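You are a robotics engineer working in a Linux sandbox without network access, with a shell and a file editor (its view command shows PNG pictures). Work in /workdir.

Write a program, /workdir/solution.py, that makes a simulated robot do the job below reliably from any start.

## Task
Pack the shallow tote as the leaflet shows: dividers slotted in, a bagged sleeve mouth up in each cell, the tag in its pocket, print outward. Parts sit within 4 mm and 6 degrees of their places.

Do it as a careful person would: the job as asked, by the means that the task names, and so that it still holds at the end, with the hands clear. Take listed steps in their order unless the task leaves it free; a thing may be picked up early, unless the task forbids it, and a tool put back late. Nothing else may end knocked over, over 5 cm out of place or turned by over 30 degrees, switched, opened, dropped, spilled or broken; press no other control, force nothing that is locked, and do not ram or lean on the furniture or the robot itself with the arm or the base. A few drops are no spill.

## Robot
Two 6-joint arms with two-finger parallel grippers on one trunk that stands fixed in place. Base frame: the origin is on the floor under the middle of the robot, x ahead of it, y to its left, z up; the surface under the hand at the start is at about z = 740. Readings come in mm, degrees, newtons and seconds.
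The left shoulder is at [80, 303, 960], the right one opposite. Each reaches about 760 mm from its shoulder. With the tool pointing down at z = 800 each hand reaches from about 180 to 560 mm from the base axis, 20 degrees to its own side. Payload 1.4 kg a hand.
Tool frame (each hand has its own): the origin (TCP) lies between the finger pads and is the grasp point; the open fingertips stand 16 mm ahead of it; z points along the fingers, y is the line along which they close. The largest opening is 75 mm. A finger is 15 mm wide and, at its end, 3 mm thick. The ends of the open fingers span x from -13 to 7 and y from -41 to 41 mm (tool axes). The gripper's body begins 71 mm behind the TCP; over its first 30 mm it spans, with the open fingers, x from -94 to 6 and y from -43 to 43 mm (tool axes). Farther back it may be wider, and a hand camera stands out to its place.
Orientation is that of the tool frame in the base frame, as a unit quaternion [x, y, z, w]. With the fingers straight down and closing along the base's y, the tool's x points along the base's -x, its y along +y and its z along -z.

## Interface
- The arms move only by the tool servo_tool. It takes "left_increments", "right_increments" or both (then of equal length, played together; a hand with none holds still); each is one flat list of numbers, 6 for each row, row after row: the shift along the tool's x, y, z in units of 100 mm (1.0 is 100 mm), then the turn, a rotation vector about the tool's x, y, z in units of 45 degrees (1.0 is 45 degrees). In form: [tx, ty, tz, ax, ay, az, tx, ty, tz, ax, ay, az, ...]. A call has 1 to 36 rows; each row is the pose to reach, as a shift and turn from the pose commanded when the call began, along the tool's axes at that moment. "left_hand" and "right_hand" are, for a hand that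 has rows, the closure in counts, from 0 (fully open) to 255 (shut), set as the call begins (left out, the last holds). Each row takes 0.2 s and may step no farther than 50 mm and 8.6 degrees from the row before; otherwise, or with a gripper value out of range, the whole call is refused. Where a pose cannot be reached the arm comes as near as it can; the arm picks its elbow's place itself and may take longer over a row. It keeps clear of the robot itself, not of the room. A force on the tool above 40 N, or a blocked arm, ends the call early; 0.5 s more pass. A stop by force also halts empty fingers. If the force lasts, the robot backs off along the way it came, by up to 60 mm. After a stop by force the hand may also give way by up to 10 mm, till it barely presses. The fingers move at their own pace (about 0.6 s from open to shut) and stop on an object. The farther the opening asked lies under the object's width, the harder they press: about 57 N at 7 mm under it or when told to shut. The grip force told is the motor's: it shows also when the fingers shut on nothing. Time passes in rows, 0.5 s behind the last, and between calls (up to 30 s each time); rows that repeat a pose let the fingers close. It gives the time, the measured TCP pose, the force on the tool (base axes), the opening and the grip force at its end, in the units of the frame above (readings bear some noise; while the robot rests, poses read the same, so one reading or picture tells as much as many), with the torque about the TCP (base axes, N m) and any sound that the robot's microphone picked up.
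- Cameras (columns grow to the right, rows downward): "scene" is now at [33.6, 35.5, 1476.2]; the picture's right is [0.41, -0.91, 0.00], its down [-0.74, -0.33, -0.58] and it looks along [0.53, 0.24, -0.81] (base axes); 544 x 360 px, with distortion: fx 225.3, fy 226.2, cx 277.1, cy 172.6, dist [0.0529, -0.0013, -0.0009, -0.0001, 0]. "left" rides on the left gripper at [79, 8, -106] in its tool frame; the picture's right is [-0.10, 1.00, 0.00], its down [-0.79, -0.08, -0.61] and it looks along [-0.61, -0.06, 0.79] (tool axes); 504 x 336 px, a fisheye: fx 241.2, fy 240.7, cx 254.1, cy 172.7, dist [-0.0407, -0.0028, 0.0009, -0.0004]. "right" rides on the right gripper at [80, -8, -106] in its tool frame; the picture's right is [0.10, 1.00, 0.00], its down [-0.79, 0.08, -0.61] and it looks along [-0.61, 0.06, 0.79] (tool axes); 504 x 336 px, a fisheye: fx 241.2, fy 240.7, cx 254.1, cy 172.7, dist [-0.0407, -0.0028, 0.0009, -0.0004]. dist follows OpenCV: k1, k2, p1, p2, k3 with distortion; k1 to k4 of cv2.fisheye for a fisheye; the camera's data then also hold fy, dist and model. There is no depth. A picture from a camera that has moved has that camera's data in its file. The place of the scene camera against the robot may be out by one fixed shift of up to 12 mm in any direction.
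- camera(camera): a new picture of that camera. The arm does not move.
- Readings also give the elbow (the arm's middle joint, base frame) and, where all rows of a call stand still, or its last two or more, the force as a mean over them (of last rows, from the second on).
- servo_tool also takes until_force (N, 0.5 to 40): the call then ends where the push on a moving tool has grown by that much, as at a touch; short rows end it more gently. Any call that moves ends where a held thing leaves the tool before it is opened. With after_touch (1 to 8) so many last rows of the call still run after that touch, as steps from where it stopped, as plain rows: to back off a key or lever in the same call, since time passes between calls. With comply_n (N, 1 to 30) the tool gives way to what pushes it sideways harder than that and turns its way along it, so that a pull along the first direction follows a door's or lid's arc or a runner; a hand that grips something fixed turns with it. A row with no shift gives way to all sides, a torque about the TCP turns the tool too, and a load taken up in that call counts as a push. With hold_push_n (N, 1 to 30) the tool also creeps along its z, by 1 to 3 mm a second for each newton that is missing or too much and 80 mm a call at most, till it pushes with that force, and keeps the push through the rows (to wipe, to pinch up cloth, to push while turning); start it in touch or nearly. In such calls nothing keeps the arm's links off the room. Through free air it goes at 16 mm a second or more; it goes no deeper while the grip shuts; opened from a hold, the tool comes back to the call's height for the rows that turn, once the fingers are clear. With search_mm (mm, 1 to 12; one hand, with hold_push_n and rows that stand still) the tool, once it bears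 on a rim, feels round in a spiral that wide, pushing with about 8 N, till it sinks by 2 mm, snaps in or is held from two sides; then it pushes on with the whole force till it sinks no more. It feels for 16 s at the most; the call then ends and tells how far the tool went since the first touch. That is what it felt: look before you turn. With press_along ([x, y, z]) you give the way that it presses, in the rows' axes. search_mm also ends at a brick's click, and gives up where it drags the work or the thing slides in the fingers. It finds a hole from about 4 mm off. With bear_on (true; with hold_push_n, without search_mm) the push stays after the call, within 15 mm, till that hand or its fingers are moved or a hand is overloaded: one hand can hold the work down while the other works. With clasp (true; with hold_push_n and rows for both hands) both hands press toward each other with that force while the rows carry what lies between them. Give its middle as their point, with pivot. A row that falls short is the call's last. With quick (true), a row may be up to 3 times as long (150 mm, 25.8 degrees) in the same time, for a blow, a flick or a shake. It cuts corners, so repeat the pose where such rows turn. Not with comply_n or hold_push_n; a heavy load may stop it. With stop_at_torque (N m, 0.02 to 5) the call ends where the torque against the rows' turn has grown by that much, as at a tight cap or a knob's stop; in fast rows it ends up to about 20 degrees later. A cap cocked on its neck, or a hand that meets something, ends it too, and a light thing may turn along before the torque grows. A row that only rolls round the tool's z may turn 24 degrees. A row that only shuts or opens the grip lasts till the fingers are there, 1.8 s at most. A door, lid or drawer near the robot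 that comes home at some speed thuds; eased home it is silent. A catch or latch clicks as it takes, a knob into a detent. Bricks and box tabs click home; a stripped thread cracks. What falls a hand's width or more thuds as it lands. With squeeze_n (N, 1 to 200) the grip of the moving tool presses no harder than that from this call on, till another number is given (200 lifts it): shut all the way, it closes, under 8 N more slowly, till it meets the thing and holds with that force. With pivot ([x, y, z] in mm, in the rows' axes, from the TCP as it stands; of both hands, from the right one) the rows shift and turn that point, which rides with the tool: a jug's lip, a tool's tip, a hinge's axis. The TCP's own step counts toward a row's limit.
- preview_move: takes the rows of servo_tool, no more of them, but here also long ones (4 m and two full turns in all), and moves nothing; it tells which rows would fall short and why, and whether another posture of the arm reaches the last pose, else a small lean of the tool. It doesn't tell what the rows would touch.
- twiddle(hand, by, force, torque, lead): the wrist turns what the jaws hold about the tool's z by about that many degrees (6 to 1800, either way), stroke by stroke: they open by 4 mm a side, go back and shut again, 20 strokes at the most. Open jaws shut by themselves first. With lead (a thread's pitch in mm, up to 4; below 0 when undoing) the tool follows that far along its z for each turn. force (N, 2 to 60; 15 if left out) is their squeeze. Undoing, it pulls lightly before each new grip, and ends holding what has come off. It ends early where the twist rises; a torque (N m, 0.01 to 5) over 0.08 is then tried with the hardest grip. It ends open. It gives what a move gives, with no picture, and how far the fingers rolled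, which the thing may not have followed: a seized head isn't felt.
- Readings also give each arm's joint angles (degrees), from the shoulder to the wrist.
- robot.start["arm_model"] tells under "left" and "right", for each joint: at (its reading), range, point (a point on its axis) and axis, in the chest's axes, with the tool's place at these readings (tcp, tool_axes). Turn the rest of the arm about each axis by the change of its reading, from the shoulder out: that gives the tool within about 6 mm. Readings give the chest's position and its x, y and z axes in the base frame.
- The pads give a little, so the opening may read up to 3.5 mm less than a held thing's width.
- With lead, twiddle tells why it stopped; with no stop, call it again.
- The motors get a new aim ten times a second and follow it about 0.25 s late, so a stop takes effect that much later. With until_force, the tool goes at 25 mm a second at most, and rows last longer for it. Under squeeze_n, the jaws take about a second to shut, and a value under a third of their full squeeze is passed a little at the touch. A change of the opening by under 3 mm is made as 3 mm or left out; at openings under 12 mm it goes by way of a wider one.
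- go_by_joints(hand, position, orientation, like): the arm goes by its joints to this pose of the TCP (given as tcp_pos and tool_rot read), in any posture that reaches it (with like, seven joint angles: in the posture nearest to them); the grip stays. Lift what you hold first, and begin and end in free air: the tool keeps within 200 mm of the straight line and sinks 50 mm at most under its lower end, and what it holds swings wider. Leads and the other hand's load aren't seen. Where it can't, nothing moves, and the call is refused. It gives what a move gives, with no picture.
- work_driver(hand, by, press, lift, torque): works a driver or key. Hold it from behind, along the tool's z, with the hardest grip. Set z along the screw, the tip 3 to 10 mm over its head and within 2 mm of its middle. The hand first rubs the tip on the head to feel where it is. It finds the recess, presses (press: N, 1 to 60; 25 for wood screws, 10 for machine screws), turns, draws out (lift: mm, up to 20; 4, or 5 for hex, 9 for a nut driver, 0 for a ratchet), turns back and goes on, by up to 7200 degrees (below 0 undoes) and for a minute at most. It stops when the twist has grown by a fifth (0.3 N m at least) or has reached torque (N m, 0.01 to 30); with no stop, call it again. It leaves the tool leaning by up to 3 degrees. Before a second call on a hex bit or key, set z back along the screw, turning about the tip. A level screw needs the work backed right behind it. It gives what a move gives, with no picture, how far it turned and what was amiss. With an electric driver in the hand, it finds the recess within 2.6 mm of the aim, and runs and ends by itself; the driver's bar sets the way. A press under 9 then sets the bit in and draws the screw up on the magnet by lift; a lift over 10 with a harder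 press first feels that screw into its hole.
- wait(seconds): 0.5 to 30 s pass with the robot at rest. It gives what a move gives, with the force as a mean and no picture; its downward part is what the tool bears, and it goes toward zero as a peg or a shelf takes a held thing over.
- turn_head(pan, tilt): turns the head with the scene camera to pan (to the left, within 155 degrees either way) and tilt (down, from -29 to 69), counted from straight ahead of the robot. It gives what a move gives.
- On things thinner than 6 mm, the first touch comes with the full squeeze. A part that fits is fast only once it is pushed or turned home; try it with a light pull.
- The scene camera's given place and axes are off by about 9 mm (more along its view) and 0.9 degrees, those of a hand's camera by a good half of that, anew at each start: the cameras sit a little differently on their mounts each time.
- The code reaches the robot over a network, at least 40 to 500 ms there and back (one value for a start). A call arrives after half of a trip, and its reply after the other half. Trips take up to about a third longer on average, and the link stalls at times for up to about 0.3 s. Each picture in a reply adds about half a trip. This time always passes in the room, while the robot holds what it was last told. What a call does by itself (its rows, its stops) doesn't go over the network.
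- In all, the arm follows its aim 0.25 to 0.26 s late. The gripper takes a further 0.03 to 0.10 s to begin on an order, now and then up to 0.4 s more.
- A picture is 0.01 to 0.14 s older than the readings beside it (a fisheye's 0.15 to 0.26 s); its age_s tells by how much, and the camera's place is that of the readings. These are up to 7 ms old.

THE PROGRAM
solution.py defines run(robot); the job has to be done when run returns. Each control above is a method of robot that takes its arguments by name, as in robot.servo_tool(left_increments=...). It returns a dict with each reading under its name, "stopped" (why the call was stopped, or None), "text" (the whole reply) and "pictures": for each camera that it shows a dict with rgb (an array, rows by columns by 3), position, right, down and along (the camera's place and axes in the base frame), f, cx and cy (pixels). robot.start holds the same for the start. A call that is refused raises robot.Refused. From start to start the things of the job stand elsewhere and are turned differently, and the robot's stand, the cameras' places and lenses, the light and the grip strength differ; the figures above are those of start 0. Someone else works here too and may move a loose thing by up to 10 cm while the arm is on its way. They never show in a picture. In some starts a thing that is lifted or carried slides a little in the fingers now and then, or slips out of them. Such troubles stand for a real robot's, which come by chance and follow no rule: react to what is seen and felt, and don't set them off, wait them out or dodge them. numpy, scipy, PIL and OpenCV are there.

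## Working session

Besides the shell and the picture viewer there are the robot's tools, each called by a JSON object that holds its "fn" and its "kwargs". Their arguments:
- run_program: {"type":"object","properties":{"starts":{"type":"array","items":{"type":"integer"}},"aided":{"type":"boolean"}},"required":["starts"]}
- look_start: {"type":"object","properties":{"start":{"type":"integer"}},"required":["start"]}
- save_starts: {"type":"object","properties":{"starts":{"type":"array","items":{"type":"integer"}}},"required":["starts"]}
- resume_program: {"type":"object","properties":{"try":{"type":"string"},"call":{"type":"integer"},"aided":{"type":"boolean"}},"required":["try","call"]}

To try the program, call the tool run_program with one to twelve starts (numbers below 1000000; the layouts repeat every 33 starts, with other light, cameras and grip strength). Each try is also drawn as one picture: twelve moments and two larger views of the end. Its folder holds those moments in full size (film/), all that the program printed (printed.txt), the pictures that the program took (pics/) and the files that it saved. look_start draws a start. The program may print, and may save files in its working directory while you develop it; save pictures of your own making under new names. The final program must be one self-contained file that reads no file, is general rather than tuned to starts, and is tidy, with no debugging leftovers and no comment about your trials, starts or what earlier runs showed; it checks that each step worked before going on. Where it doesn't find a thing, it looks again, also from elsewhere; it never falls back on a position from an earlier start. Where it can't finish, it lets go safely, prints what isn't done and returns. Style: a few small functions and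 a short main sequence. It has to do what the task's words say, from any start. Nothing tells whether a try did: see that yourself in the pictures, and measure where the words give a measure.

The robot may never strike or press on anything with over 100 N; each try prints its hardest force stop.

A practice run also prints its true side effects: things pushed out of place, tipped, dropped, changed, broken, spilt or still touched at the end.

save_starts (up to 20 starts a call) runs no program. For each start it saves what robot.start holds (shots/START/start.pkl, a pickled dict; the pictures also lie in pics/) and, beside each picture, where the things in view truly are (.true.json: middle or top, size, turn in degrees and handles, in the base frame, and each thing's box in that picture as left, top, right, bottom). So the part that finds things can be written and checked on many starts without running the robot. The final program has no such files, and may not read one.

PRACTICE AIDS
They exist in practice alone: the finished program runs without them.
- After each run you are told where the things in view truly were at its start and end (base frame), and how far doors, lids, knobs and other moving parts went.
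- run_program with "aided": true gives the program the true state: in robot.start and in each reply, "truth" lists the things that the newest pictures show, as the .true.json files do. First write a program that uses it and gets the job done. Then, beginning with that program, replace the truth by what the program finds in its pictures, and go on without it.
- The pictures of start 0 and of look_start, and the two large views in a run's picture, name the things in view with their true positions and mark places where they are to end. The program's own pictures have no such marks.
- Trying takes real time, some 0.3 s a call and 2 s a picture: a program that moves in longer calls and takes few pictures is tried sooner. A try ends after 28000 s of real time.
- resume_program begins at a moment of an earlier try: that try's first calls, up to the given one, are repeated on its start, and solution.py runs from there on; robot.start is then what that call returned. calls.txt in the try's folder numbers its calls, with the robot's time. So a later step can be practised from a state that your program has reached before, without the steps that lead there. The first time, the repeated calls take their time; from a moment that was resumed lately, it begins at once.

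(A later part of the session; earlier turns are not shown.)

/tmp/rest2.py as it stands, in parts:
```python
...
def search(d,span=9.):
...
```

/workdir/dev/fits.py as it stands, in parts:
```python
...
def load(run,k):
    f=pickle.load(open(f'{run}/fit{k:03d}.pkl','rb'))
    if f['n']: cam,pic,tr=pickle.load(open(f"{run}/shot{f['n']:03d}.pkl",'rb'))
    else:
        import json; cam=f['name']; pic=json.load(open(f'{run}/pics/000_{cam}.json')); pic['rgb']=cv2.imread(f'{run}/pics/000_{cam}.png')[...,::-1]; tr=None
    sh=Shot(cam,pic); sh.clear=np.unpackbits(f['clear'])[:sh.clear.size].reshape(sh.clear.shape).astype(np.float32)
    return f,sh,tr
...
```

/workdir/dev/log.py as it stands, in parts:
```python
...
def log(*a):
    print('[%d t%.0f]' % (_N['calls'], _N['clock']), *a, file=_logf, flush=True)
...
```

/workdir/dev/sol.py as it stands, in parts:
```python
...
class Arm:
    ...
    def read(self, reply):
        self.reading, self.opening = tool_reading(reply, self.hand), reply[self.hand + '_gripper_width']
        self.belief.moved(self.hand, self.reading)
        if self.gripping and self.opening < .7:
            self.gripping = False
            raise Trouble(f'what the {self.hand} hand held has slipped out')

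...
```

{"fn": "run_program", "kwargs": {"starts": [102,55,110,111,112,113,114,115,116,117], "aided": true}}

```text
start 102: the program ran to its end; ended at 855 s after 412 calls; force stops 0; side effects: none; picture: runs/030_start102/film.png
truly, at the start (base frame, mm): shallow blue tote middle [448.0, 141.0, 770.0], turned -91.0 degrees; long divider middle [456.0, -104.0, 768.0], turned 5.0 degrees; cross divider middle [510.0, -148.0, 768.0], turned 5.0 degrees; cross divider middle [514.0, -196.0, 768.0], turned 5.0 degrees; cross divider middle [518.0, -243.0, 768.0], turned 5.0 degrees; green tote tag middle [350.0, -220.0, 783.0], turned -85.0 degrees; small bagged sleeve middle [300.0, 192.0, 755.0], turned -87.0 degrees; small bagged sleeve middle [321.0, 597.0, 755.0], turned 175.0 degrees; small bagged sleeve middle [367.0, 403.0, 755.0], turned 161.0 degrees; small bagged sleeve middle [453.0, 343.0, 755.0], turned 54.0 degrees; small bagged sleeve middle [483.0, 672.0, 755.0], turned -98.0 degrees; small bagged sleeve middle [259.0, 400.0, 755.0], turned -26.0 degrees; small bagged sleeve middle [608.0, 71.0, 755.0], turned 141.0 degrees; small bagged sleeve middle [524.0, 424.0, 755.0], turned -177.0 degrees; yellow grease tin middle [365.0, -695.0, 755.0], turned -100.0 degrees; divider stand middle [460.0, -176.0, 753.0], turned -85.0 degrees
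truly, at the end (base frame, mm): shallow blue tote middle [410.0, 111.0, 770.0], turned -70.0 degrees; long divider middle [414.0, 112.0, 764.0], turned -70.0 degrees; cross divider middle [414.0, 112.0, 764.0], turned 20.0 degrees; cross divider middle [390.0, 177.0, 764.0], turned 20.0 degrees; cross divider middle [438.0, 48.0, 764.0], turned 20.0 degrees; green tote tag middle [318.0, 77.0, 785.0], turned -70.0 degrees; small bagged sleeve middle [337.0, 194.0, 759.0], turned 156.0 degrees; small bagged sleeve middle [468.0, 95.0, 759.0], turned 49.0 degrees; small bagged sleeve middle [361.0, 128.0, 759.0], turned 77.0 degrees; small bagged sleeve middle [491.0, 30.0, 759.0], turned -30.0 degrees; small bagged sleeve middle [419.0, 225.0, 759.0], turned 163.0 degrees; small bagged sleeve middle [383.0, 66.0, 759.0], turned -141.0 degrees; small bagged sleeve middle [409.0, -2.0, 759.0], turned 63.0 degrees; small bagged sleeve middle [443.0, 160.0, 759.0], turned 85.0 degrees; yellow grease tin middle [365.0, -695.0, 755.0], turned -100.0 degrees; blue bearing box middle [320.0, -790.0, 751.0], turned -84.0 degrees
t408 step 7 set_in_cell what the left hand held has slipped out
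t451 inspect 3 views: up 0.45 inv 0.36 lying 0.27 (rev 0.25) -> (array([292, -9, 755]), 0) truth [292.0, -18.0, 755.0] 0
t560 step 10 take_sleeve a sleeve is not where it was
t585 inspect 3 views: up 0.41 inv 0.30 lying 0.27 (rev 0.23) -> (array([282, 344, 755]), 0) truth [296.0, 338.0, 755.0] 0
t600 step 10 set_in_cell what the left hand held has slipped out
t628 inspect 3 views: up 0.41 inv 0.31 lying 0.26 (rev 0.21) -> (array([282, 342, 755]), 0) truth [296.0, 338.0, 755.0] 0
t674 step 11 set_down what the left hand held has slipped out
t701 inspect 3 views: up 0.42 inv 0.30 lying 0.26 (rev 0.20) -> (array([584, 82, 755]), 0) truth [591.0, 71.0, 755.0] 0
errors 0.4 0.4 0.3 0.8 1.1 0.8 0.6 0.2 1.1 1.8 1.5 2.1 0.5
calls 412 shots 162 clock 854.6 real 714

start 55: the program ran to its end; ended at 672 s after 379 calls; force stops 0; side effects: none; picture: runs/030_start55/film.png
truly, at the start (base frame, mm): shallow blue tote middle [545.0, 109.0, 770.0], turned -85.0 degrees; long divider middle [492.0, -175.0, 768.0], turned 27.0 degrees; cross divider middle [558.0, -195.0, 768.0], turned 27.0 degrees; cross divider middle [580.0, -238.0, 768.0], turned 27.0 degrees; cross divider middle [601.0, -280.0, 768.0], turned 27.0 degrees; green tote tag middle [437.0, -322.0, 783.0], turned -63.0 degrees; small bagged sleeve middle [655.0, 414.0, 755.0], turned 56.0 degrees; small bagged sleeve middle [429.0, 332.0, 755.0], turned -107.0 degrees; small bagged sleeve middle [298.0, 366.0, 755.0], turned -44.0 degrees; small bagged sleeve middle [717.0, 287.0, 755.0], turned -19.0 degrees; small bagged sleeve middle [633.0, 528.0, 755.0], turned -44.0 degrees; small bagged sleeve middle [343.0, 491.0, 755.0], turned 135.0 degrees; small bagged sleeve middle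 [362.0, 166.0, 755.0], turned 47.0 degrees; small bagged sleeve middle [338.0, 279.0, 755.0], turned -15.0 degrees; divider stand middle [522.0, -240.0, 753.0], turned -63.0 degrees; yellow grease tin middle [415.0, -745.0, 755.0], turned -100.0 degrees
truly, at the end (base frame, mm): shallow blue tote middle [439.0, 66.0, 770.0], turned -68.0 degrees; long divider middle [443.0, 67.0, 764.0], turned 112.0 degrees; cross divider middle [443.0, 68.0, 764.0], turned 22.0 degrees; cross divider middle [417.0, 132.0, 764.0], turned 22.0 degrees; cross divider middle [468.0, 4.0, 764.0], turned 22.0 degrees; green tote tag middle [348.0, 30.0, 785.0], turned -68.0 degrees; small bagged sleeve middle [441.0, -45.0, 759.0], turned -41.0 degrees; small bagged sleeve middle [471.0, 116.0, 759.0], turned 171.0 degrees; small bagged sleeve middle [362.0, 148.0, 759.0], turned -139.0 degrees; small bagged sleeve middle [389.0, 83.0, 759.0], turned -145.0 degrees; small bagged sleeve middle [415.0, 19.0, 759.0], turned -141.0 degrees; small bagged sleeve middle [496.0, 52.0, 759.0], turned 23.0 degrees; small bagged sleeve middle [447.0, 180.0, 759.0], turned 100.0 degrees; small bagged sleeve middle [523.0, -13.0, 759.0], turned -37.0 degrees; yellow grease tin middle [415.0, -745.0, 755.0], turned -100.0 degrees; blue bearing box middle [370.0, -840.0, 751.0], turned -84.0 degrees
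errors 0.6 0.6 0.5 0.7 2.1 0.2 0.9 0.7 0.9 0.5 0.6 0.8 0.8
calls 379 shots 141 clock 672.1 real 608

start 110: the program ran to its end; ended at 685 s after 391 calls; force stops 0; side effects: none; picture: runs/030_start110/film.png
truly, at the start (base frame, mm): shallow blue tote middle [451.0, 150.0, 770.0], turned -90.0 degrees; long divider middle [450.0, -134.0, 768.0], turned 18.0 degrees; cross divider middle [513.0, -164.0, 768.0], turned 18.0 degrees; cross divider middle [528.0, -210.0, 768.0], turned 18.0 degrees; cross divider middle [543.0, -255.0, 768.0], turned 18.0 degrees; green tote tag middle [375.0, -272.0, 783.0], turned -72.0 degrees; small bagged sleeve middle [646.0, 301.0, 755.0], turned -137.0 degrees; small bagged sleeve middle [476.0, 402.0, 755.0], turned -163.0 degrees; small bagged sleeve middle [632.0, 519.0, 755.0], turned -45.0 degrees; small bagged sleeve middle [281.0, 186.0, 755.0], turned -91.0 degrees; small bagged sleeve middle [369.0, 356.0, 755.0], turned -107.0 degrees; small bagged sleeve middle [323.0, 583.0, 755.0], turned -82.0 degrees; small bagged sleeve middle [608.0, 149.0, 755.0], turned 10.0 degrees; small bagged sleeve middle [495.0, 497.0, 755.0], turned 149.0 degrees; divider stand middle [471.0, -203.0, 753.0], turned -72.0 degrees; yellow grease tin middle [365.0, -695.0, 755.0], turned -100.0 degrees
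truly, at the end (base frame, mm): shallow blue tote middle [411.0, 86.0, 770.0], turned -75.0 degrees; long divider middle [414.0, 88.0, 764.0], turned 104.0 degrees; cross divider middle [415.0, 88.0, 764.0], turned 15.0 degrees; cross divider middle [398.0, 154.0, 764.0], turned 15.0 degrees; cross divider middle [431.0, 21.0, 764.0], turned 15.0 degrees; green tote tag middle [315.0, 62.0, 785.0], turned -76.0 degrees; small bagged sleeve middle [381.0, 44.0, 759.0], turned 134.0 degrees; small bagged sleeve middle [466.0, 65.0, 759.0], turned 92.0 degrees; small bagged sleeve middle [362.0, 112.0, 759.0], turned -151.0 degrees; small bagged sleeve middle [450.0, 133.0, 759.0], turned -105.0 degrees; small bagged sleeve middle [346.0, 178.0, 759.0], turned 163.0 degrees; small bagged sleeve middle [485.0, -2.0, 759.0], turned 172.0 degrees; small bagged sleeve middle [398.0, -24.0, 759.0], turned -50.0 degrees; small bagged sleeve middle [431.0, 200.0, 759.0], turned 59.0 degrees; yellow grease tin middle [365.0, -695.0, 755.0], turned -100.0 degrees; blue bearing box middle [320.0, -790.0, 751.0], turned -84.0 degrees
t378 step 7 check_seated the sleeve is not in the middle of its seat
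errors 1.3 1.0 1.0 1.8 1.0 1.6 0.8 0.3 2.3 3.3 1.8 1.2 1.8
calls 391 shots 149 clock 684.9 real 624

start 111: the program ran to its end; ended at 722 s after 394 calls; force stops 0; side effects: none; picture: runs/030_start111/film.png
truly, at the start (base frame, mm): shallow blue tote middle [469.0, 78.0, 770.0], turned -168.0 degrees; long divider middle [450.0, -128.0, 768.0], turned -11.0 degrees; cross divider middle [490.0, -185.0, 768.0], turned -11.0 degrees; cross divider middle [481.0, -232.0, 768.0], turned -11.0 degrees; cross divider middle [472.0, -279.0, 768.0], turned -11.0 degrees; green tote tag middle [317.0, -212.0, 783.0], turned -101.0 degrees; small bagged sleeve middle [358.0, 306.0, 755.0], turned 71.0 degrees; small bagged sleeve middle [553.0, 467.0, 755.0], turned -84.0 degrees; small bagged sleeve middle [397.0, 661.0, 755.0], turned -12.0 degrees; small bagged sleeve middle [292.0, 537.0, 755.0], turned -34.0 degrees; small bagged sleeve middle [424.0, 475.0, 755.0], turned 13.0 degrees; small bagged sleeve middle [549.0, 316.0, 755.0], turned 39.0 degrees; small bagged sleeve middle [274.0, 319.0, 755.0], turned 141.0 degrees; small bagged sleeve middle [442.0, 365.0, 755.0], turned 67.0 degrees; divider stand middle [434.0, -199.0, 753.0], turned -101.0 degrees
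truly, at the end (base frame, mm): shallow blue tote middle [416.0, 106.0, 770.0], turned -80.0 degrees; long divider middle [420.0, 107.0, 764.0], turned 100.0 degrees; cross divider middle [420.0, 107.0, 764.0], turned -170.0 degrees; cross divider middle [408.0, 174.0, 764.0], turned 10.0 degrees; cross divider middle [433.0, 38.0, 764.0], turned 10.0 degrees; green tote tag middle [320.0, 88.0, 785.0], turned -80.0 degrees; small bagged sleeve middle [383.0, 65.0, 759.0], turned -24.0 degrees; small bagged sleeve middle [446.0, 217.0, 759.0], turned -164.0 degrees; small bagged sleeve middle [471.0, 79.0, 759.0], turned -140.0 degrees; small bagged sleeve middle [371.0, 133.0, 759.0], turned -144.0 degrees; small bagged sleeve middle [483.0, 12.0, 759.0], turned -97.0 degrees; small bagged sleeve middle [458.0, 146.0, 759.0], turned -26.0 degrees; small bagged sleeve middle [395.0, -3.0, 759.0], turned 2.0 degrees; small bagged sleeve middle [359.0, 201.0, 759.0], turned -13.0 degrees; yellow grease tin middle [365.0, -695.0, 755.0], turned -100.0 degrees; blue bearing box middle [320.0, -790.0, 751.0], turned -84.0 degrees
t328 step 5 take_sleeve a sleeve is not where it was
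t348 inspect 3 views: up 0.45 inv 0.32 lying 0.29 (rev 0.24) -> (array([303, 712, 755]), 0) truth [313.0, 707.0, 755.0] 0
t574 step 11 check_seated the sleeve is not in the middle of its seat
errors 0.3 0.3 0.6 1.3 0.3 2.4 1.9 1.2 1.0 0.9 0.9 0.9 1.2
calls 394 shots 164 clock 721.9 real 661

start 112: the program ran to its end; ended at 855 s after 455 calls; force stops 0; side effects: none; picture: runs/030_start112/film.png
truly, at the start (base frame, mm): shallow blue tote middle [513.0, -11.0, 770.0], turned 65.0 degrees; long divider middle [467.0, -247.0, 768.0], turned -1.0 degrees; cross divider middle [516.0, -296.0, 768.0], turned -1.0 degrees; cross divider middle [516.0, -344.0, 768.0], turned -1.0 degrees; cross divider middle [515.0, -392.0, 768.0], turned -1.0 degrees; green tote tag middle [350.0, -353.0, 783.0], turned -91.0 degrees; small bagged sleeve middle [396.0, 259.0, 755.0], turned 1.0 degrees; small bagged sleeve middle [433.0, 373.0, 755.0], turned 151.0 degrees; small bagged sleeve middle [310.0, 193.0, 755.0], turned -101.0 degrees; small bagged sleeve middle [323.0, 307.0, 755.0], turned -163.0 degrees; small bagged sleeve middle [658.0, 264.0, 755.0], turned 100.0 degrees; small bagged sleeve middle [479.0, 243.0, 755.0], turned -77.0 degrees; small bagged sleeve middle [572.0, 216.0, 755.0], turned 0.0 degrees; small bagged sleeve middle [633.0, 367.0, 755.0], turned 64.0 degrees; divider stand middle [463.0, -319.0, 753.0], turned -91.0 degrees
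truly, at the end (base frame, mm): shallow blue tote middle [459.0, -1.0, 770.0], turned 56.0 degrees; long divider middle [456.0, 1.0, 764.0], turned 56.0 degrees; cross divider middle [456.0, 1.0, 764.0], turned -34.0 degrees; cross divider middle [417.0, -56.0, 764.0], turned -34.0 degrees; cross divider middle [495.0, 58.0, 764.0], turned -34.0 degrees; green tote tag middle [540.0, -56.0, 785.0], turned 56.0 degrees; small bagged sleeve middle [478.0, 111.0, 759.0], turned -122.0 degrees; small bagged sleeve middle [440.0, 55.0, 759.0], turned 13.0 degrees; small bagged sleeve middle [434.0, -112.0, 759.0], turned 166.0 degrees; small bagged sleeve middle [474.0, -53.0, 759.0], turned 59.0 degrees; small bagged sleeve middle [514.0, 3.0, 759.0], turned -8.0 degrees; small bagged sleeve middle [401.0, -1.0, 759.0], turned 161.0 degrees; small bagged sleeve middle [363.0, -59.0, 759.0], turned -123.0 degrees; small bagged sleeve middle [552.0, 62.0, 759.0], turned -59.0 degrees
t460 step 8 check_seated the sleeve is not in the middle of its seat
errors 0.4 0.4 0.1 0.9 2.6 2.1 1.9 1.7 2.2 1.0 2.9 1.4 0.4
calls 455 shots 170 clock 854.0 real 758

start 113: the program ran to its end; ended at 788 s after 424 calls; force stops 0; side effects: none; picture: runs/030_start113/film.png
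truly, at the start (base frame, mm): shallow blue tote middle [535.0, -31.0, 770.0], turned 88.0 degrees; long divider middle [487.0, -279.0, 768.0], turned 21.0 degrees; cross divider middle [551.0, -306.0, 768.0], turned 21.0 degrees; cross divider middle [568.0, -351.0, 768.0], turned 21.0 degrees; cross divider middle [585.0, -396.0, 768.0], turned 21.0 degrees; green tote tag middle [418.0, -420.0, 783.0], turned -69.0 degrees; small bagged sleeve middle [366.0, 129.0, 755.0], turned 83.0 degrees; small bagged sleeve middle [440.0, 281.0, 755.0], turned 17.0 degrees; small bagged sleeve middle [634.0, 306.0, 755.0], turned 41.0 degrees; small bagged sleeve middle [353.0, -47.0, 755.0], turned -73.0 degrees; small bagged sleeve middle [685.0, 395.0, 755.0], turned -109.0 degrees; small bagged sleeve middle [526.0, 302.0, 755.0], turned -123.0 degrees; small bagged sleeve middle [399.0, 461.0, 755.0], turned -143.0 degrees; small bagged sleeve middle [449.0, 190.0, 755.0], turned 115.0 degrees; divider stand middle [511.0, -348.0, 753.0], turned -69.0 degrees
truly, at the end (base frame, mm): shallow blue tote middle [460.0, 98.0, 770.0], turned 29.0 degrees; long divider middle [458.0, 102.0, 764.0], turned 29.0 degrees; cross divider middle [458.0, 102.0, 764.0], turned -61.0 degrees; cross divider middle [398.0, 68.0, 764.0], turned -61.0 degrees; cross divider middle [519.0, 135.0, 764.0], turned -61.0 degrees; green tote tag middle [508.0, 12.0, 785.0], turned 29.0 degrees; small bagged sleeve middle [450.0, 44.0, 759.0], turned 110.0 degrees; small bagged sleeve middle [466.0, 158.0, 759.0], turned 30.0 degrees; small bagged sleeve middle [570.0, 113.0, 759.0], turned 54.0 degrees; small bagged sleeve middle [388.0, 11.0, 759.0], turned -7.0 degrees; small bagged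 sleeve middle [509.0, 79.0, 759.0], turned -111.0 degrees; small bagged sleeve middle [345.0, 89.0, 759.0], turned -35.0 degrees; small bagged sleeve middle [527.0, 190.0, 759.0], turned -146.0 degrees; small bagged sleeve middle [405.0, 122.0, 759.0], turned -97.0 degrees; yellow grease tin middle [415.0, -845.0, 755.0], turned -100.0 degrees
t457 step 7 check_seated the sleeve is not in the middle of its seat
t503 step 8 take_sleeve a sleeve is not where it was
t525 inspect 3 views: up 0.41 inv 0.30 lying 0.27 (rev 0.23) -> (array([372, 401, 755]), 0) truth [357.0, 407.0, 755.0] 0
errors 0.5 0.5/1 0.3 0.6 1.1 2.1 1.1 1.0 1.3 1.9 0.9 0.6 0.4
calls 424 shots 163 clock 787.4 real 690

start 114: the program ran to its end; ended at 735 s after 431 calls; force stops 0; side effects: none; picture: runs/030_start114/film.png
truly, at the start (base frame, mm): shallow blue tote middle [339.0, -46.0, 770.0], turned -79.0 degrees; long divider middle [482.0, -262.0, 768.0], turned 0.0 degrees; cross divider middle [531.0, -311.0, 768.0], turned 0.0 degrees; cross divider middle [531.0, -359.0, 768.0], turned 0.0 degrees; cross divider middle [530.0, -407.0, 768.0], turned 0.0 degrees; green tote tag middle [366.0, -369.0, 783.0], turned -90.0 degrees; small bagged sleeve middle [492.0, 474.0, 755.0], turned 170.0 degrees; small bagged sleeve middle [243.0, 388.0, 755.0], turned -150.0 degrees; small bagged sleeve middle [293.0, 535.0, 755.0], turned 62.0 degrees; small bagged sleeve middle [570.0, 278.0, 755.0], turned 71.0 degrees; small bagged sleeve middle [418.0, 335.0, 755.0], turned 12.0 degrees; small bagged sleeve middle [537.0, 171.0, 755.0], turned -57.0 degrees; small bagged sleeve middle [233.0, 202.0, 755.0], turned 135.0 degrees; small bagged sleeve middle [419.0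, 201.0, 755.0], turned -100.0 degrees; divider stand middle [479.0, -334.0, 753.0], turned -90.0 degrees
truly, at the end (base frame, mm): shallow blue tote middle [339.0, -48.0, 770.0], turned -79.0 degrees; long divider middle [342.0, -47.0, 764.0], turned 101.0 degrees; cross divider middle [342.0, -47.0, 764.0], turned 11.0 degrees; cross divider middle [329.0, 21.0, 764.0], turned 11.0 degrees; cross divider middle [355.0, -115.0, 764.0], turned 11.0 degrees; green tote tag middle [242.0, -67.0, 785.0], turned -79.0 degrees; small bagged sleeve middle [380.0, -4.0, 759.0], turned 76.0 degrees; small bagged sleeve middle [294.0, -22.0, 759.0], turned 72.0 degrees; small bagged sleeve middle [278.0, 47.0, 759.0], turned -61.0 degrees; small bagged sleeve middle [307.0, -89.0, 759.0], turned -25.0 degrees; small bagged sleeve middle [407.0, -139.0, 759.0], turned 47.0 degrees; small bagged sleeve middle [368.0, 64.0, 759.0], turned -105.0 degrees; small bagged sleeve middle [321.0, -158.0, 759.0], turned 148.0 degrees; small bagged sleeve middle [394.0, -70.0, 759.0], turned -177.0 degrees; yellow grease tin middle [315.0, -845.0, 755.0], turned -100.0 degrees
t216 step 4 take_sleeve a sleeve is not where it was
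t237 inspect 3 views: up 0.50 inv 0.34 lying 0.30 (rev 0.25) -> (array([652, 250, 755]), 0) truth [651.0, 240.0, 755.0] 0
t315 step 6 set_in_cell what the left hand held has slipped out
t340 inspect 3 views: up 0.49 inv 0.34 lying 0.27 (rev 0.24) -> (array([418, 206, 755]), 0) truth [420.0, 198.0, 755.0] 0
t390 step 7 set_in_cell what the left hand held has slipped out
t415 inspect 3 views: up 0.50 inv 0.37 lying 0.28 (rev 0.23) -> (array([468, 234, 755]), 0) truth [472.0, 229.0, 755.0] 0
errors 1.0 1.0 0.9 1.1 1.4 0.9 2.7 1.9 1.5 1.3 1.3 1.9 0.7
calls 431 shots 176 clock 734.8 real 689

start 115: the program ran to its end; ended at 608 s after 344 calls; force stops 0; side effects: none; picture: runs/030_start115/film.png
truly, at the start (base frame, mm): shallow blue tote middle [539.0, -44.0, 770.0], turned -6.0 degrees; long divider middle [456.0, -271.0, 768.0], turned 12.0 degrees; cross divider middle [515.0, -307.0, 768.0], turned 12.0 degrees; cross divider middle [525.0, -354.0, 768.0], turned 12.0 degrees; cross divider middle [535.0, -401.0, 768.0], turned 12.0 degrees; green tote tag middle [365.0, -399.0, 783.0], turned -78.0 degrees; small bagged sleeve middle [459.0, 260.0, 755.0], turned 89.0 degrees; small bagged sleeve middle [402.0, 175.0, 755.0], turned -23.0 degrees; small bagged sleeve middle [340.0, 271.0, 755.0], turned 47.0 degrees; small bagged sleeve middle [380.0, 361.0, 755.0], turned 69.0 degrees; small bagged sleeve middle [665.0, 198.0, 755.0], turned 76.0 degrees; small bagged sleeve middle [381.0, 459.0, 755.0], turned 98.0 degrees; small bagged sleeve middle [493.0, 348.0, 755.0], turned -114.0 degrees; small bagged sleeve middle [629.0, 411.0, 755.0], turned -93.0 degrees; divider stand middle [468.0, -342.0, 753.0], turned -78.0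 degrees
truly, at the end (base frame, mm): shallow blue tote middle [456.0, 72.0, 770.0], turned -15.0 degrees; long divider middle [457.0, 76.0, 764.0], turned -15.0 degrees; cross divider middle [458.0, 76.0, 764.0], turned 75.0 degrees; cross divider middle [391.0, 94.0, 764.0], turned 75.0 degrees; cross divider middle [524.0, 58.0, 764.0], turned 75.0 degrees; green tote tag middle [431.0, -23.0, 785.0], turned -15.0 degrees; small bagged sleeve middle [503.0, 109.0, 759.0], turned 74.0 degrees; small bagged sleeve middle [368.0, 146.0, 759.0], turned 97.0 degrees; small bagged sleeve middle [412.0, 42.0, 759.0], turned 46.0 degrees; small bagged sleeve middle [345.0, 59.0, 759.0], turned 39.0 degrees; small bagged sleeve middle [478.0, 24.0, 759.0], turned 61.0 degrees; small bagged sleeve middle [568.0, 92.0, 759.0], turned 68.0 degrees; small bagged sleeve middle [435.0, 127.0, 759.0], turned -130.0 degrees; small bagged sleeve middle [545.0, 6.0, 759.0], turned -138.0 degrees; yellow grease tin middle [415.0, -845.0, 755.0], turned -100.0 degrees
errors 0.1 1.0 0.7 0.3 0.3 0.8 1.5 1.0 0.8 0.3 0.8 1.0 0.4
calls 344 shots 134 clock 608.1 real 546

start 116: the program ran to its end; ended at 583 s after 338 calls; force stops 0; side effects: none; picture: runs/030_start116/film.png
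truly, at the start (base frame, mm): shallow blue tote middle [432.0, 53.0, 770.0], turned -90.0 degrees; long divider middle [433.0, -197.0, 768.0], turned 14.0 degrees; cross divider middle [493.0, -231.0, 768.0], turned 14.0 degrees; cross divider middle [505.0, -277.0, 768.0], turned 14.0 degrees; cross divider middle [517.0, -324.0, 768.0], turned 14.0 degrees; green tote tag middle [348.0, -329.0, 783.0], turned -76.0 degrees; small bagged sleeve middle [485.0, 397.0, 755.0], turned 179.0 degrees; small bagged sleeve middle [394.0, 295.0, 755.0], turned 122.0 degrees; small bagged sleeve middle [294.0, 524.0, 755.0], turned 5.0 degrees; small bagged sleeve middle [257.0, 371.0, 755.0], turned -65.0 degrees; small bagged sleeve middle [282.0, 134.0, 755.0], turned -106.0 degrees; small bagged sleeve middle [597.0, 266.0, 755.0], turned 86.0 degrees; small bagged sleeve middle [615.0, 78.0, 755.0], turned -33.0 degrees; small bagged sleeve middle [386.0, 568.0, 755.0], turned 86.0 degrees; divider stand middle [448.0, -267.0, 753.0], turned -76.0 degrees; yellow grease tin middle [365.0, -795.0, 755.0], turned -100.0 degrees
truly, at the end (base frame, mm): shallow blue tote middle [437.0, 50.0, 770.0], turned -89.0 degrees; long divider middle [441.0, 51.0, 764.0], turned 91.0 degrees; cross divider middle [441.0, 51.0, 764.0], turned 1.0 degrees; cross divider middle [439.0, 119.0, 764.0], turned 1.0 degrees; cross divider middle [442.0, -19.0, 764.0], turned 1.0 degrees; green tote tag middle [339.0, 50.0, 785.0], turned -89.0 degrees; small bagged sleeve middle [484.0, 87.0, 759.0], turned 58.0 degrees; small bagged sleeve middle [486.0, -50.0, 759.0], turned 62.0 degrees; small bagged sleeve middle [395.0, 155.0, 759.0], turned -131.0 degrees; small bagged sleeve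 middle [398.0, 17.0, 759.0], turned 144.0 degrees; small bagged sleeve middle [395.0, 84.0, 759.0], turned -61.0 degrees; small bagged sleeve middle [484.0, 156.0, 759.0], turned 7.0 degrees; small bagged sleeve middle [399.0, -53.0, 759.0], turned -123.0 degrees; small bagged sleeve middle [486.0, 18.0, 759.0], turned -19.0 degrees; yellow grease tin middle [365.0, -795.0, 755.0], turned -100.0 degrees; blue bearing box middle [320.0, -890.0, 751.0], turned -84.0 degrees
t183 step 4 take_sleeve a sleeve is not where it was
t213 inspect 3 views: up 0.48 inv 0.33 lying 0.25 (rev 0.20) -> (array([578, 328, 755]), 0) truth [572.0, 340.0, 755.0] 0
errors 0.9 0.9 0.8 0.2 1.2 1.9 1.7 3.4 1.8 0.9 2.4 1.8 1.7/2
calls 338 shots 136 clock 582.9 real 535

start 117: the program ran to its end; ended at 618 s after 360 calls; force stops 0; side effects: none; picture: runs/030_start117/film.png
truly, at the start (base frame, mm): shallow blue tote middle [467.0, -85.0, 770.0], turned -16.0 degrees; long divider middle [474.0, -288.0, 768.0], turned -7.0 degrees; cross divider middle [517.0, -342.0, 768.0], turned -7.0 degrees; cross divider middle [511.0, -390.0, 768.0], turned -7.0 degrees; cross divider middle [505.0, -437.0, 768.0], turned -7.0 degrees; green tote tag middle [346.0, -379.0, 783.0], turned -97.0 degrees; small bagged sleeve middle [534.0, 493.0, 755.0], turned 114.0 degrees; small bagged sleeve middle [397.0, 309.0, 755.0], turned 125.0 degrees; small bagged sleeve middle [291.0, 132.0, 755.0], turned -50.0 degrees; small bagged sleeve middle [469.0, 208.0, 755.0], turned -136.0 degrees; small bagged sleeve middle [531.0, 381.0, 755.0], turned -96.0 degrees; small bagged sleeve middle [378.0, 475.0, 755.0], turned -2.0 degrees; small bagged sleeve middle [628.0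, 196.0, 755.0], turned -99.0 degrees; small bagged sleeve middle [414.0, 114.0, 755.0], turned 134.0 degrees; divider stand middle [462.0, -359.0, 753.0], turned -97.0 degrees
truly, at the end (base frame, mm): shallow blue tote middle [417.0, 5.0, 770.0], turned 18.0 degrees; long divider middle [416.0, 8.0, 764.0], turned 18.0 degrees; cross divider middle [416.0, 9.0, 764.0], turned 109.0 degrees; cross divider middle [350.0, -13.0, 764.0], turned 109.0 degrees; cross divider middle [481.0, 30.0, 764.0], turned 109.0 degrees; green tote tag middle [448.0, -89.0, 785.0], turned 18.0 degrees; small bagged sleeve middle [304.0, 18.0, 759.0], turned 131.0 degrees; small bagged sleeve middle [331.0, -66.0, 759.0], turned 143.0 degrees; small bagged sleeve middle [461.0, -23.0, 759.0], turned -93.0 degrees; small bagged sleeve middle [435.0, 61.0, 759.0], turned -103.0 degrees; small bagged sleeve middle [368.0, 40.0, 759.0], turned -80.0 degrees; small bagged sleeve middle [500.0, 84.0, 759.0], turned -14.0 degrees; small bagged sleeve middle [527.0, 0.0, 759.0], turned -82.0 degrees; small bagged sleeve middle [397.0, -45.0, 759.0], turned 167.0 degrees; yellow grease tin middle [365.0, -845.0, 755.0], turned -100.0 degrees
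errors 0.8 0.3 0.5 0.4 1.3 1.3 0.8 1.2 0.5 0.9 1.3 2.0 0.9
calls 360 shots 138 clock 618.3 real 551
```

```bash
cd /workdir; for s in 110 116 112; do echo == $s; awk '/== check_sleeves/{p=1} p' runs/030_start$s/log.txt | grep -v " mv \| grip " | cut -c1-200 | grep -v "tote ok\|tote FAIL" | tail -32; done
```

```text
== 110
[365 t628] == insert_flat step 12
[369 t632] f328 s part FAIL 0 0.00/0.00 [0 0 0 0 0 0] m0.0 seat [0.6 2.4 71.5 -0.3 -0.6 0] err [4 0 0] tilt 1/1
[369 t632] f329 s part FAIL 0 0.00/0.00 [0 0 0 0 0 0] m0.0 seat [0.6 2.4 71.5 -0.3 -0.6 0] err [4 0 0] tilt 1/1
[369 t632] f330 s part FAIL 0 0.00/0.00 [0 0 0 0 0 0] m0.0 seat [0.6 2.4 71.5 -0.3 -0.6 0] err [4 0 0] tilt 1/1
[369 t632] f331 s part FAIL 0 0.00/0.00 [0 0 0 0 0 0] m0.0 seat [0.6 2.4 71.5 -0.3 -0.6 0] err [4 0 0] tilt 1/1
[369 t632] f332 r part FAIL 8 0.42/0.42 [-0.8 -0.2 0.8 0 -0.2 -0.1] m0.8 seat [0.6 2.4 71.5 -0.3 -0.6 0] err [4 0 0] tilt 1/1
[369 t632] f333 r part FAIL 8 0.42/0.42 [-0.8 -0.2 0.8 0 -0.2 -0.1] m0.8 seat [0.6 2.4 71.5 -0.3 -0.6 0] err [4 0 0] tilt 1/1
[369 t632] f334 r part FAIL 0 0.00/0.00 [0 0 0 0 0 0] m0.0 seat [0.6 2.4 71.5 -0.3 -0.6 0] err [4 0 0] tilt 1/1
[369 t632] f335 r part FAIL 0 0.00/0.00 [0 0 0 0 0 0] m0.0 seat [0.6 2.4 71.5 -0.3 -0.6 0] err [4 0 0] tilt 1/1
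[369 t632] == slide_into_pocket step 12
[375 t641] f341 s part FAIL 0 0.00/0.00 [0 0 0 0 0 0] m0.0 seat [1.5 -0.6 0 0 -0.4 -0.2] err [3 0 0] tilt 1/0
[375 t641] f342 s part FAIL 0 0.00/0.00 [0 0 0 0 0 0] m0.0 seat [1.5 -0.6 0 0 -0.4 -0.2] err [3 0 0] tilt 1/0
[375 t641] f343 s part FAIL 0 0.00/0.00 [0 0 0 0 0 0] m0.0 seat [1.5 -0.6 0 0 -0.4 -0.2] err [3 0 0] tilt 1/0
[375 t641] f344 s part FAIL 0 0.00/0.00 [0 0 0 0 0 0] m0.0 seat [1.5 -0.6 0 0 -0.4 -0.2] err [3 0 0] tilt 1/0
[375 t641] f345 r part FAIL 10 0.53/0.53 [-1.1 0 0.7 0 -0.2 0] m0.5 seat [1.5 -0.6 0 0 -0.4 -0.2] err [3 0 0] tilt 1/0
[375 t641] f346 r part FAIL 10 0.53/0.53 [-1.1 0 0.7 0 -0.2 0] m0.5 seat [1.5 -0.6 0 0 -0.4 -0.2] err [3 0 0] tilt 1/0
[375 t641] f347 r part FAIL 0 0.00/0.00 [0 0 0 0 0 0] m0.0 seat [1.5 -0.6 0 0 -0.4 -0.2] err [3 0 0] tilt 1/0
[375 t641] f348 r part FAIL 0 0.00/0.00 [0 0 0 0 0 0] m0.0 seat [1.5 -0.6 0 0 -0.4 -0.2] err [3 0 0] tilt 1/0
[377 t645] == check_seated step 12
[379 t645] f352 s part FAIL 7 0.26/0.09 [-0.1 0.1 0.2 0 0 0] m0.1 seat [0 0 0 0 0 0] err [2 1 0] tilt 0/0
[379 t645] f353 s part FAIL 7 0.26/0.09 [-0.1 0.1 0.2 0 0 0] m0.1 seat [0 0 0 0 0 0] err [2 1 0] tilt 0/0
[379 t645] f354 s part ok 17 0.53/0.53 [0 -0.5 -0.7 -0.1 0 0] m0.6 seat [0 -0.4 -0.6 -0.1 0 0] err [2 0 -1] tilt 0/0
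[379 t645] f355 r part ok 74 0.88/0.88 [-0.2 0.5 -0.3 -0.1 0.1 0] m0.7 seat [-0.2 0.1 -0.9 -0.2 0 0] err [1 1 -1] tilt 0/0
[379 t645] == check_sleeves step 13
[382 t658] f358 l part ok 98 0.57/0.47 [-1.4 -0.4 0.1 0 0 0] m0.5 seat [-1.4 -0.3 0 0 0 0] err [0 -1 0] tilt 0/0
[382 t658] f359 l part ok 99 0.69/0.66 [-1.4 0.6 0 0 0 0] m0.5 seat [-1.4 0.6 0 0 0 0] err [0 -1 0] tilt 0/0
[384 t661] f362 l part ok 94 0.55/0.53 [-1.2 1.2 0.1 0 0 0] m0.6 seat [-1.2 1.2 0.1 0 0 0] err [0 0 0] tilt 0/0
[384 t661] f363 l part ok 105 0.73/0.71 [-2.5 -0.6 -0.1 0 0 0] m0.9 seat [-2.5 -0.6 -0.1 0 0 0] err [1 0 0] tilt 0/0
[386 t663] f366 l part ok 91 0.53/0.43 [-0.1 0.4 0 0 0 0] m0.2 seat [-0.1 0.4 0 0 0 0] err [0 1 0] tilt 0/0
[386 t663] f367 l part ok 99 0.69/0.63 [-1.1 1.1 -0.1 0 0 0] m0.5 seat [-1.1 1.1 -0.1 0 0 0] err [1 0 0] tilt 0/0
[389 t677] f370 r part ok 70 0.41/0.39 [0.4 0.7 0.1 0 0 0] m0.3 seat [0.4 0.7 0.1 0 0 0] err [0 1 0] tilt 0/0
[389 t677] f371 r part ok 101 0.61/0.58 [-0.2 0.6 0 0 0 0] m0.3 seat [-0.2 0.6 0 0 0 0] err [1 1 0] tilt 0/0
== 116
[309 t520] == insert_flat step 12
[313 t524] f293 s part FAIL 0 0.00/0.00 [0 0 0 0 0 0] m0.0 seat [0.9 -1.6 73.8 -0.1 -0.1 0.4] err [0 -1 0] tilt 1/0
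[313 t524] f294 s part FAIL 0 0.00/0.00 [0 0 0 0 0 0] m0.0 seat [0.9 -1.6 73.8 -0.1 -0.1 0.4] err [0 -1 0] tilt 1/0
[313 t524] f295 s part FAIL 0 0.00/0.00 [0 0 0 0 0 0] m0.0 seat [0.9 -1.6 73.8 -0.1 -0.1 0.4] err [0 -1 0] tilt 1/0
[313 t524] f296 s part FAIL 0 0.00/0.00 [0 0 0 0 0 0] m0.0 seat [0.9 -1.6 73.8 -0.1 -0.1 0.4] err [0 -1 0] tilt 1/0
[313 t524] f297 r part FAIL 11 0.58/0.58 [-0.9 0 0.8 0 -0.1 0] m0.5 seat [0.9 -1.6 73.8 -0.1 -0.1 0.4] err [0 -1 0] tilt 1/0
[313 t524] f298 r part FAIL 11 0.58/0.58 [-0.9 0 0.8 0 -0.1 0] m0.5 seat [0.9 -1.6 73.8 -0.1 -0.1 0.4] err [0 -1 0] tilt 1/0
[313 t524] f299 r part FAIL 0 0.00/0.00 [0 0 0 0 0 0] m0.0 seat [0.9 -1.6 73.8 -0.1 -0.1 0.4] err [0 -1 0] tilt 1/0
[313 t524] f300 r part FAIL 0 0.00/0.00 [0 0 0 0 0 0] m0.0 seat [0.9 -1.6 73.8 -0.1 -0.1 0.4] err [0 -1 0] tilt 1/0
[313 t524] == slide_into_pocket step 12
[321 t534] f308 s part FAIL 0 0.00/0.00 [0 0 0 0 0 0] m0.0 seat [0.5 0.1 -0.4 0.2 0.2 0] err [0 -1 0] tilt 1/0
[321 t534] f309 s part FAIL 0 0.00/0.00 [0 0 0 0 0 0] m0.0 seat [0.5 0.1 -0.4 0.2 0.2 0] err [0 -1 0] tilt 1/0
[321 t534] f310 s part FAIL 0 0.00/0.00 [0 0 0 0 0 0] m0.0 seat [0.5 0.1 -0.4 0.2 0.2 0] err [0 -1 0] tilt 1/0
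[321 t534] f311 s part FAIL 0 0.00/0.00 [0 0 0 0 0 0] m0.0 seat [0.5 0.1 -0.4 0.2 0.2 0] err [0 -1 0] tilt 1/0
[321 t534] f312 r part FAIL 11 0.58/0.58 [-0.8 0 1 0 -0.2 0] m0.5 seat [0.5 0.1 -0.4 0.2 0.2 0] err [0 -1 0] tilt 1/0
[321 t534] f313 r part FAIL 11 0.58/0.58 [-0.8 0 1 0 -0.2 0] m0.5 seat [0.5 0.1 -0.4 0.2 0.2 0] err [0 -1 0] tilt 1/0
[321 t534] f314 r part FAIL 0 0.00/0.00 [0 0 0 0 0 0] m0.0 seat [0.5 0.1 -0.4 0.2 0.2 0] err [0 -1 0] tilt 1/0
[321 t534] f315 r part FAIL 0 0.00/0.00 [0 0 0 0 0 0] m0.0 seat [0.5 0.1 -0.4 0.2 0.2 0] err [0 -1 0] tilt 1/0
[323 t537] == check_seated step 12
[325 t537] f319 s part FAIL 26 0.44/0.39 [-0.6 -0.8 -1.2 0 0 0] m1.0 seat [0 0 0 0 0 0] err [0 0 0] tilt 2/0
[325 t537] f320 s part FAIL 26 0.44/0.39 [-0.6 -0.8 -1.2 0 0 0] m1.0 seat [0 0 0 0 0 0] err [0 0 0] tilt 2/0
[325 t537] f321 s part ok 36 0.67/0.67 [0.2 -0.9 -1.4 -0.4 0 0] m1.2 seat [0.2 -0.8 -1.4 -0.4 0 0] err [0 -1 -1] tilt 2/0
[325 t537] f322 r part ok 73 0.87/0.87 [-0.7 -0.2 0.8 0 0.2 0.2] m0.8 seat [-0.4 -1 -0.6 -0.4 0.3 0.1] err [-1 -1 -1] tilt 2/0
[325 t537] == check_sleeves step 13
[328 t551] f325 l part ok 103 0.61/0.57 [-1 0.4 0 0 0 0] m0.4 seat [-1 0.4 0 0 0 0] err [1 2 0] tilt 0/0
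[328 t551] f326 l part ok 93 0.65/0.63 [-1.4 0.4 -0.1 0 0 0] m0.5 seat [-1.4 0.4 -0.1 0 0 0] err [0 2 0] tilt 0/0
[330 t553] f329 l part ok 92 0.54/0.48 [-1.1 -0.3 0 0 0 0] m0.4 seat [-1.1 -0.3 0 0 0 0] err [1 1 0] tilt 0/0
[330 t553] f330 l part ok 90 0.62/0.61 [0 -1 -0.1 0 0 0] m0.4 seat [0 -1 -0.1 0 0 0] err [-1 0 0] tilt 0/0
[332 t561] f333 l part ok 89 0.62/0.62 [-0.7 -0.3 -0.1 0 0 0] m0.3 seat [-0.7 -0.3 -0.1 0 0 0] err [2 -1 0] tilt 0/0
[332 t561] f334 l part ok 134 0.79/0.66 [-2 0.9 0 0 0 0] m0.7 seat [-2 0.9 0 0 0 0] err [0 -1 0] tilt 0/0
[336 t576] f337 r part ok 87 0.52/0.45 [-2.3 -1.2 0.1 0 0 0] m0.9 seat [-2.2 -1.2 0 0 0 0] err [2 -2 0] tilt 0/0
[336 t576] f338 r part ok 109 0.67/0.61 [-1.4 0.2 -0.1 0 0 0] m0.5 seat [-1.4 0.2 -0.1 0 0 0] err [0 -2 0] tilt 0/0
== 112
[429 t794] f369 s part FAIL 4 0.27/0.27 [0 0.1 -0.1 0 0 0] m0.2 seat [-1.8 0 76.1 -0.3 -0.5 -0.3] err [1 0 0] tilt 1/1
[429 t794] f370 s part ok 19 0.83/0.83 [-0.2 0 -0.1 0 0 0] m0.3 seat [-1.9 0 76 -0.3 -0.5 -0.3] err [1 0 0] tilt 1/1
[429 t794] f371 r part FAIL 7 0.47/0.47 [0 -0.1 -0.1 0 -0.1 0] m0.2 seat [-1.9 0 76 -0.3 -0.5 -0.3] err [1 0 0] tilt 1/1
[429 t794] f372 r part FAIL 7 0.47/0.47 [0 -0.1 -0.1 0 -0.1 0] m0.2 seat [-1.9 0 76 -0.3 -0.5 -0.3] err [1 0 0] tilt 1/1
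[429 t794] f373 r part FAIL 0 0.00/0.00 [0 0 0 0 0 0] m0.0 seat [-1.9 0 76 -0.3 -0.5 -0.3] err [1 0 0] tilt 1/1
[429 t794] f374 r part FAIL 0 0.00/0.00 [0 0 0 0 0 0] m0.0 seat [-1.9 0 76 -0.3 -0.5 -0.3] err [1 0 0] tilt 1/1
[429 t794] == slide_into_pocket step 12
[438 t806] f384 l part FAIL W(13) 24 0.43/0.43 [-0.1 0.2 -20.4 0 0.4 0] m2.7 seat [-1.2 0.6 -0.4 0.1 0 -0.1] err [1 0 0] tilt 0/0
[438 t806] f385 l part FAIL 13 0.34/0.34 [0 0 0.3 0 0.6 0] m0.5 seat [-1.2 0.6 -0.4 0.1 0 -0.1] err [1 0 0] tilt 0/0
[438 t806] f386 l part ok 27 0.84/0.84 [0.6 -0.1 1.9 -0.1 0 0] m1.2 seat [-0.7 0.5 1.5 0 0.1 -0.1] err [1 0 1] tilt 0/0
[438 t806] f387 s part FAIL 0 0.00/0.00 [0 0 0 0 0 0] m0.0 seat [-0.7 0.5 1.5 0 0.1 -0.1] err [1 0 1] tilt 0/0
[438 t806] f388 s part FAIL 0 0.00/0.00 [0 0 0 0 0 0] m0.0 seat [-0.7 0.5 1.5 0 0.1 -0.1] err [1 0 1] tilt 0/0
[438 t806] f389 s part FAIL 4 0.31/0.31 [0 0 0 0 0 0] m0.1 seat [-0.7 0.5 1.5 0 0.1 -0.1] err [1 0 1] tilt 0/0
[438 t806] f390 s part FAIL 4 0.31/0.31 [0 0 0 0 0 0] m0.1 seat [-0.7 0.5 1.5 0 0.1 -0.1] err [1 0 1] tilt 0/0
[438 t806] f391 r part FAIL 3 0.27/0.27 [0 -0.1 -0.2 0 -0.1 0.1] m0.4 seat [-0.7 0.5 1.5 0 0.1 -0.1] err [1 0 1] tilt 0/0
[438 t806] f392 r part FAIL 3 0.27/0.27 [0 -0.1 -0.2 0 -0.1 0.1] m0.4 seat [-0.7 0.5 1.5 0 0.1 -0.1] err [1 0 1] tilt 0/0
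[438 t806] f393 r part FAIL 0 0.00/0.00 [0 0 0 0 0 0] m0.0 seat [-0.7 0.5 1.5 0 0.1 -0.1] err [1 0 1] tilt 0/0
[438 t806] f394 r part FAIL 0 0.00/0.00 [0 0 0 0 0 0] m0.0 seat [-0.7 0.5 1.5 0 0.1 -0.1] err [1 0 1] tilt 0/0
[440 t811] == check_seated step 12
[442 t811] f399 l part FAIL W(37) 37 0.44/0.44 [0 21.5 -1.1 0 0.2 0] m2.2 seat [0 0 0 0 0 0] err [2 0 0] tilt 0/0
[442 t811] f400 l part FAIL 37 0.44/0.44 [0 0.2 -0.8 0 0 0] m0.4 seat [0 0 0 0 0 0] err [2 0 0] tilt 0/0
[442 t811] f401 l part ok 52 0.90/0.90 [0 -0.3 0.7 -0.4 0 0] m0.6 seat [0 -0.3 0.7 -0.4 0 0] err [2 -1 1] tilt 0/0
[442 t811] f402 r part ok 78 0.93/0.93 [-0.3 0.5 0 -0.1 0.1 0.1] m0.9 seat [-0.3 0.2 0.9 -0.5 0.1 0.1] err [2 0 1] tilt 0/1
[442 t811] == check_sleeves step 13
[445 t823] f405 r part ok 108 0.75/0.72 [2.3 -1 -0.3 0 0 0] m1.0 seat [2.4 -1 -0.2 0 0 0] err [-1 -1 0] tilt 0/0
[445 t823] f406 r part ok 61 0.42/0.32 [-2.1 -0.6 0 0 0 0] m0.7 seat [-2.1 -0.6 0 0 0 0] err [1 -1 0] tilt 0/0
[447 t826] f409 r part ok 111 0.77/0.68 [1.9 -0.8 -0.2 0 0 0] m0.8 seat [1.9 -0.8 -0.2 0 0 0] err [-1 -1 0] tilt 0/0
[447 t826] f410 r part ok 75 0.50/0.35 [-0.5 -0.8 0 0 0 0] m0.3 seat [-0.5 -0.8 0 0 0 0] err [0 0 0] tilt 0/0
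[451 t843] f413 l part ok 86 0.51/0.47 [1.7 -1 0 0 0 0] m0.7 seat [1.7 -1 0 0 0 0] err [0 1 0] tilt 0/0
[451 t843] f414 l part ok 90 0.57/0.44 [-0.5 -2.4 0 0 0 0] m0.8 seat [-0.5 -2.3 0 0 0 0] err [1 1 0] tilt 0/0
[453 t846] f417 l part ok 103 0.61/0.60 [0 -0.8 0 0 0 0] m0.3 seat [0 -0.8 0 0 0 0] err [0 2 0] tilt 0/0
[453 t846] f418 l part ok 83 0.52/0.47 [-0.4 -1 -0.1 0 0 0] m0.4 seat [-0.4 -1 -0.1 0 0 0] err [0 2 0] tilt 0/0
```

```bash
cd /workdir; grep -H "slipped out" runs/*/printed.txt | sed 's/printed.txt://' | awk '{print $1,$2,$3,$4,$5}' | tail -60; ls runs | wc -l
```

```text
runs/018_start14/t267 step 4 set_down what
runs/018_start14/t648 step 11 set_in_cell what
runs/019_start38/t273 step 6 set_in_cell what
runs/019_start52/t392 step 4 set_in_cell what
runs/019_start55/t45 step 0 set_down what
runs/019_start55/t309 step 5 set_in_cell what
runs/021_start37/t537 step 11 set_in_cell what
runs/022_start61/t172 step 3 set_down what
runs/022_start65/t233 step 4 set_in_cell what
runs/022_start65/t587 step 11 set_in_cell what
runs/023_start66/t251 step 4 set_in_cell what
runs/023_start72/t278 step 4 set_in_cell what
runs/023_start76/t506 step 10 set_in_cell what
runs/023_start76/t554 step 11 set_down what
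runs/023_start79/t436 step 10 set_down what
runs/026_start102/t593 step 11 set_in_cell what
runs/029_start20/t140 step 0 set_down what
runs/030_start102/t408 step 7 set_in_cell what
runs/030_start102/t600 step 10 set_in_cell what
runs/030_start102/t674 step 11 set_down what
runs/030_start114/t315 step 6 set_in_cell what
runs/030_start114/t390 step 7 set_in_cell what
118
```

```bash
cd /workdir; python - <<'E'
import glob,re,pickle,numpy as np,os
for f in sorted(glob.glob('runs/0[12389]*/log.txt')):
    L=open(f).read().splitlines(); d=os.path.dirname(f)
    for i,l in enumerate(L):
        if '!!' in l and 'slipped out' in l and ('set_in_cell' in l or 'set_down' in l):
            n=int(l[1:].split()[0])
            mv=[x for x in L[:i] if '] mv ' in x][-2:]
            shots=sorted(int(s[-7:-4]) for s in glob.glob(d+'/shot*.pkl'))
            def tr(ns):
                for k in ns:
                    c,p,t=pickle.load(open(d+'/shot%03d.pkl'%k,'rb'))
                    if c=='scene' and t: return t
            a,b=tr([s for s in shots if s>n]),None
            g=[x for x in L[:i] if 'grip' in x][-1]
            pick=re.search(r'\[([-\d ]+)\] miss',mv[0]).group(1); goal=re.search(r'\[([-\d ]+)\] miss',mv[1]).group(1)
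            odd=[(t['centre'],t['tilt']) for t in a or [] if 'sleeve' in t['name'] and (t['tilt']>3 or t['centre'][2]>762)]
            stray=any('err' in x and 'part ok' in x for x in L[i:i+25] if 'find_stray' in ''.join(L[i:i+25]))
            print(d[5:],l.split(']')[0],'from',pick,'to',goal,'odd',odd if a else 'n/a', open(d+'/printed.txt').read().count('Not in place'))
E
```

```text
018_start14 [171 t267 from 356 -57 773 to 327 -170 802 odd [] 0
018_start14 [402 t648 from 554 296 772 to 562 82 844 odd [] 0
019_start38 [174 t273 from 429 140 771 to 471 39 844 odd [] 0
019_start52 [186 t392 from 135 -580 990 to 395 7 844 odd [] 0
019_start55 [20 t45 from 351 162 772 to 537 342 802 odd [([388.0, 108.0, 755.0], 180)] 1
019_start55 [181 t309 from 320 497 772 to 477 129 844 odd [([314.0, 90.0, 755.0], 180)] 1
021_start37 [314 t537 from 533 461 771 to 410 23 844 odd [] 0
022_start61 [103 t172 from 330 57 773 to 278 90 802 odd [] 0
022_start65 [132 t233 from 135 -580 990 to 526 90 843 odd [([514.0, 328.0, 767.0], 41)] 0
022_start65 [331 t587 from 558 284 771 to 412 -36 842 odd [] 0
023_start66 [148 t251 from 135 -580 990 to 438 202 843 odd [] 0
023_start72 [148 t278 from 253 -18 773 to 392 -5 845 odd [] 0
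023_start76 [285 t506 from 345 355 771 to 504 46 843 odd [] 0
023_start76 [315 t554 from 658 350 771 to 551 360 802 odd [] 0
023_start79 [266 t436 from 650 278 770 to 550 278 800 odd [] 0
026_start102 [313 t593 from 552 257 772 to 406 7 843 odd [] 0
029_start20 [55 t140 from 428 411 770 to 429 406 801 odd [([441.0, 409.0, 764.0], 90), ([409.0, -216.0, 764.0], 90)] 0
030_start102 [206 t408 from 288 -22 773 to 485 39 844 odd [] 0
030_start102 [295 t600 from 281 344 772 to 378 71 844 odd [] 0
030_start102 [332 t674 from 600 85 771 to 549 251 803 odd [] 0
030_start114 [191 t315 from 418 207 772 to 395 -67 843 odd [] 0
030_start114 [234 t390 from 415 344 771 to 409 -135 842 odd [] 0
```

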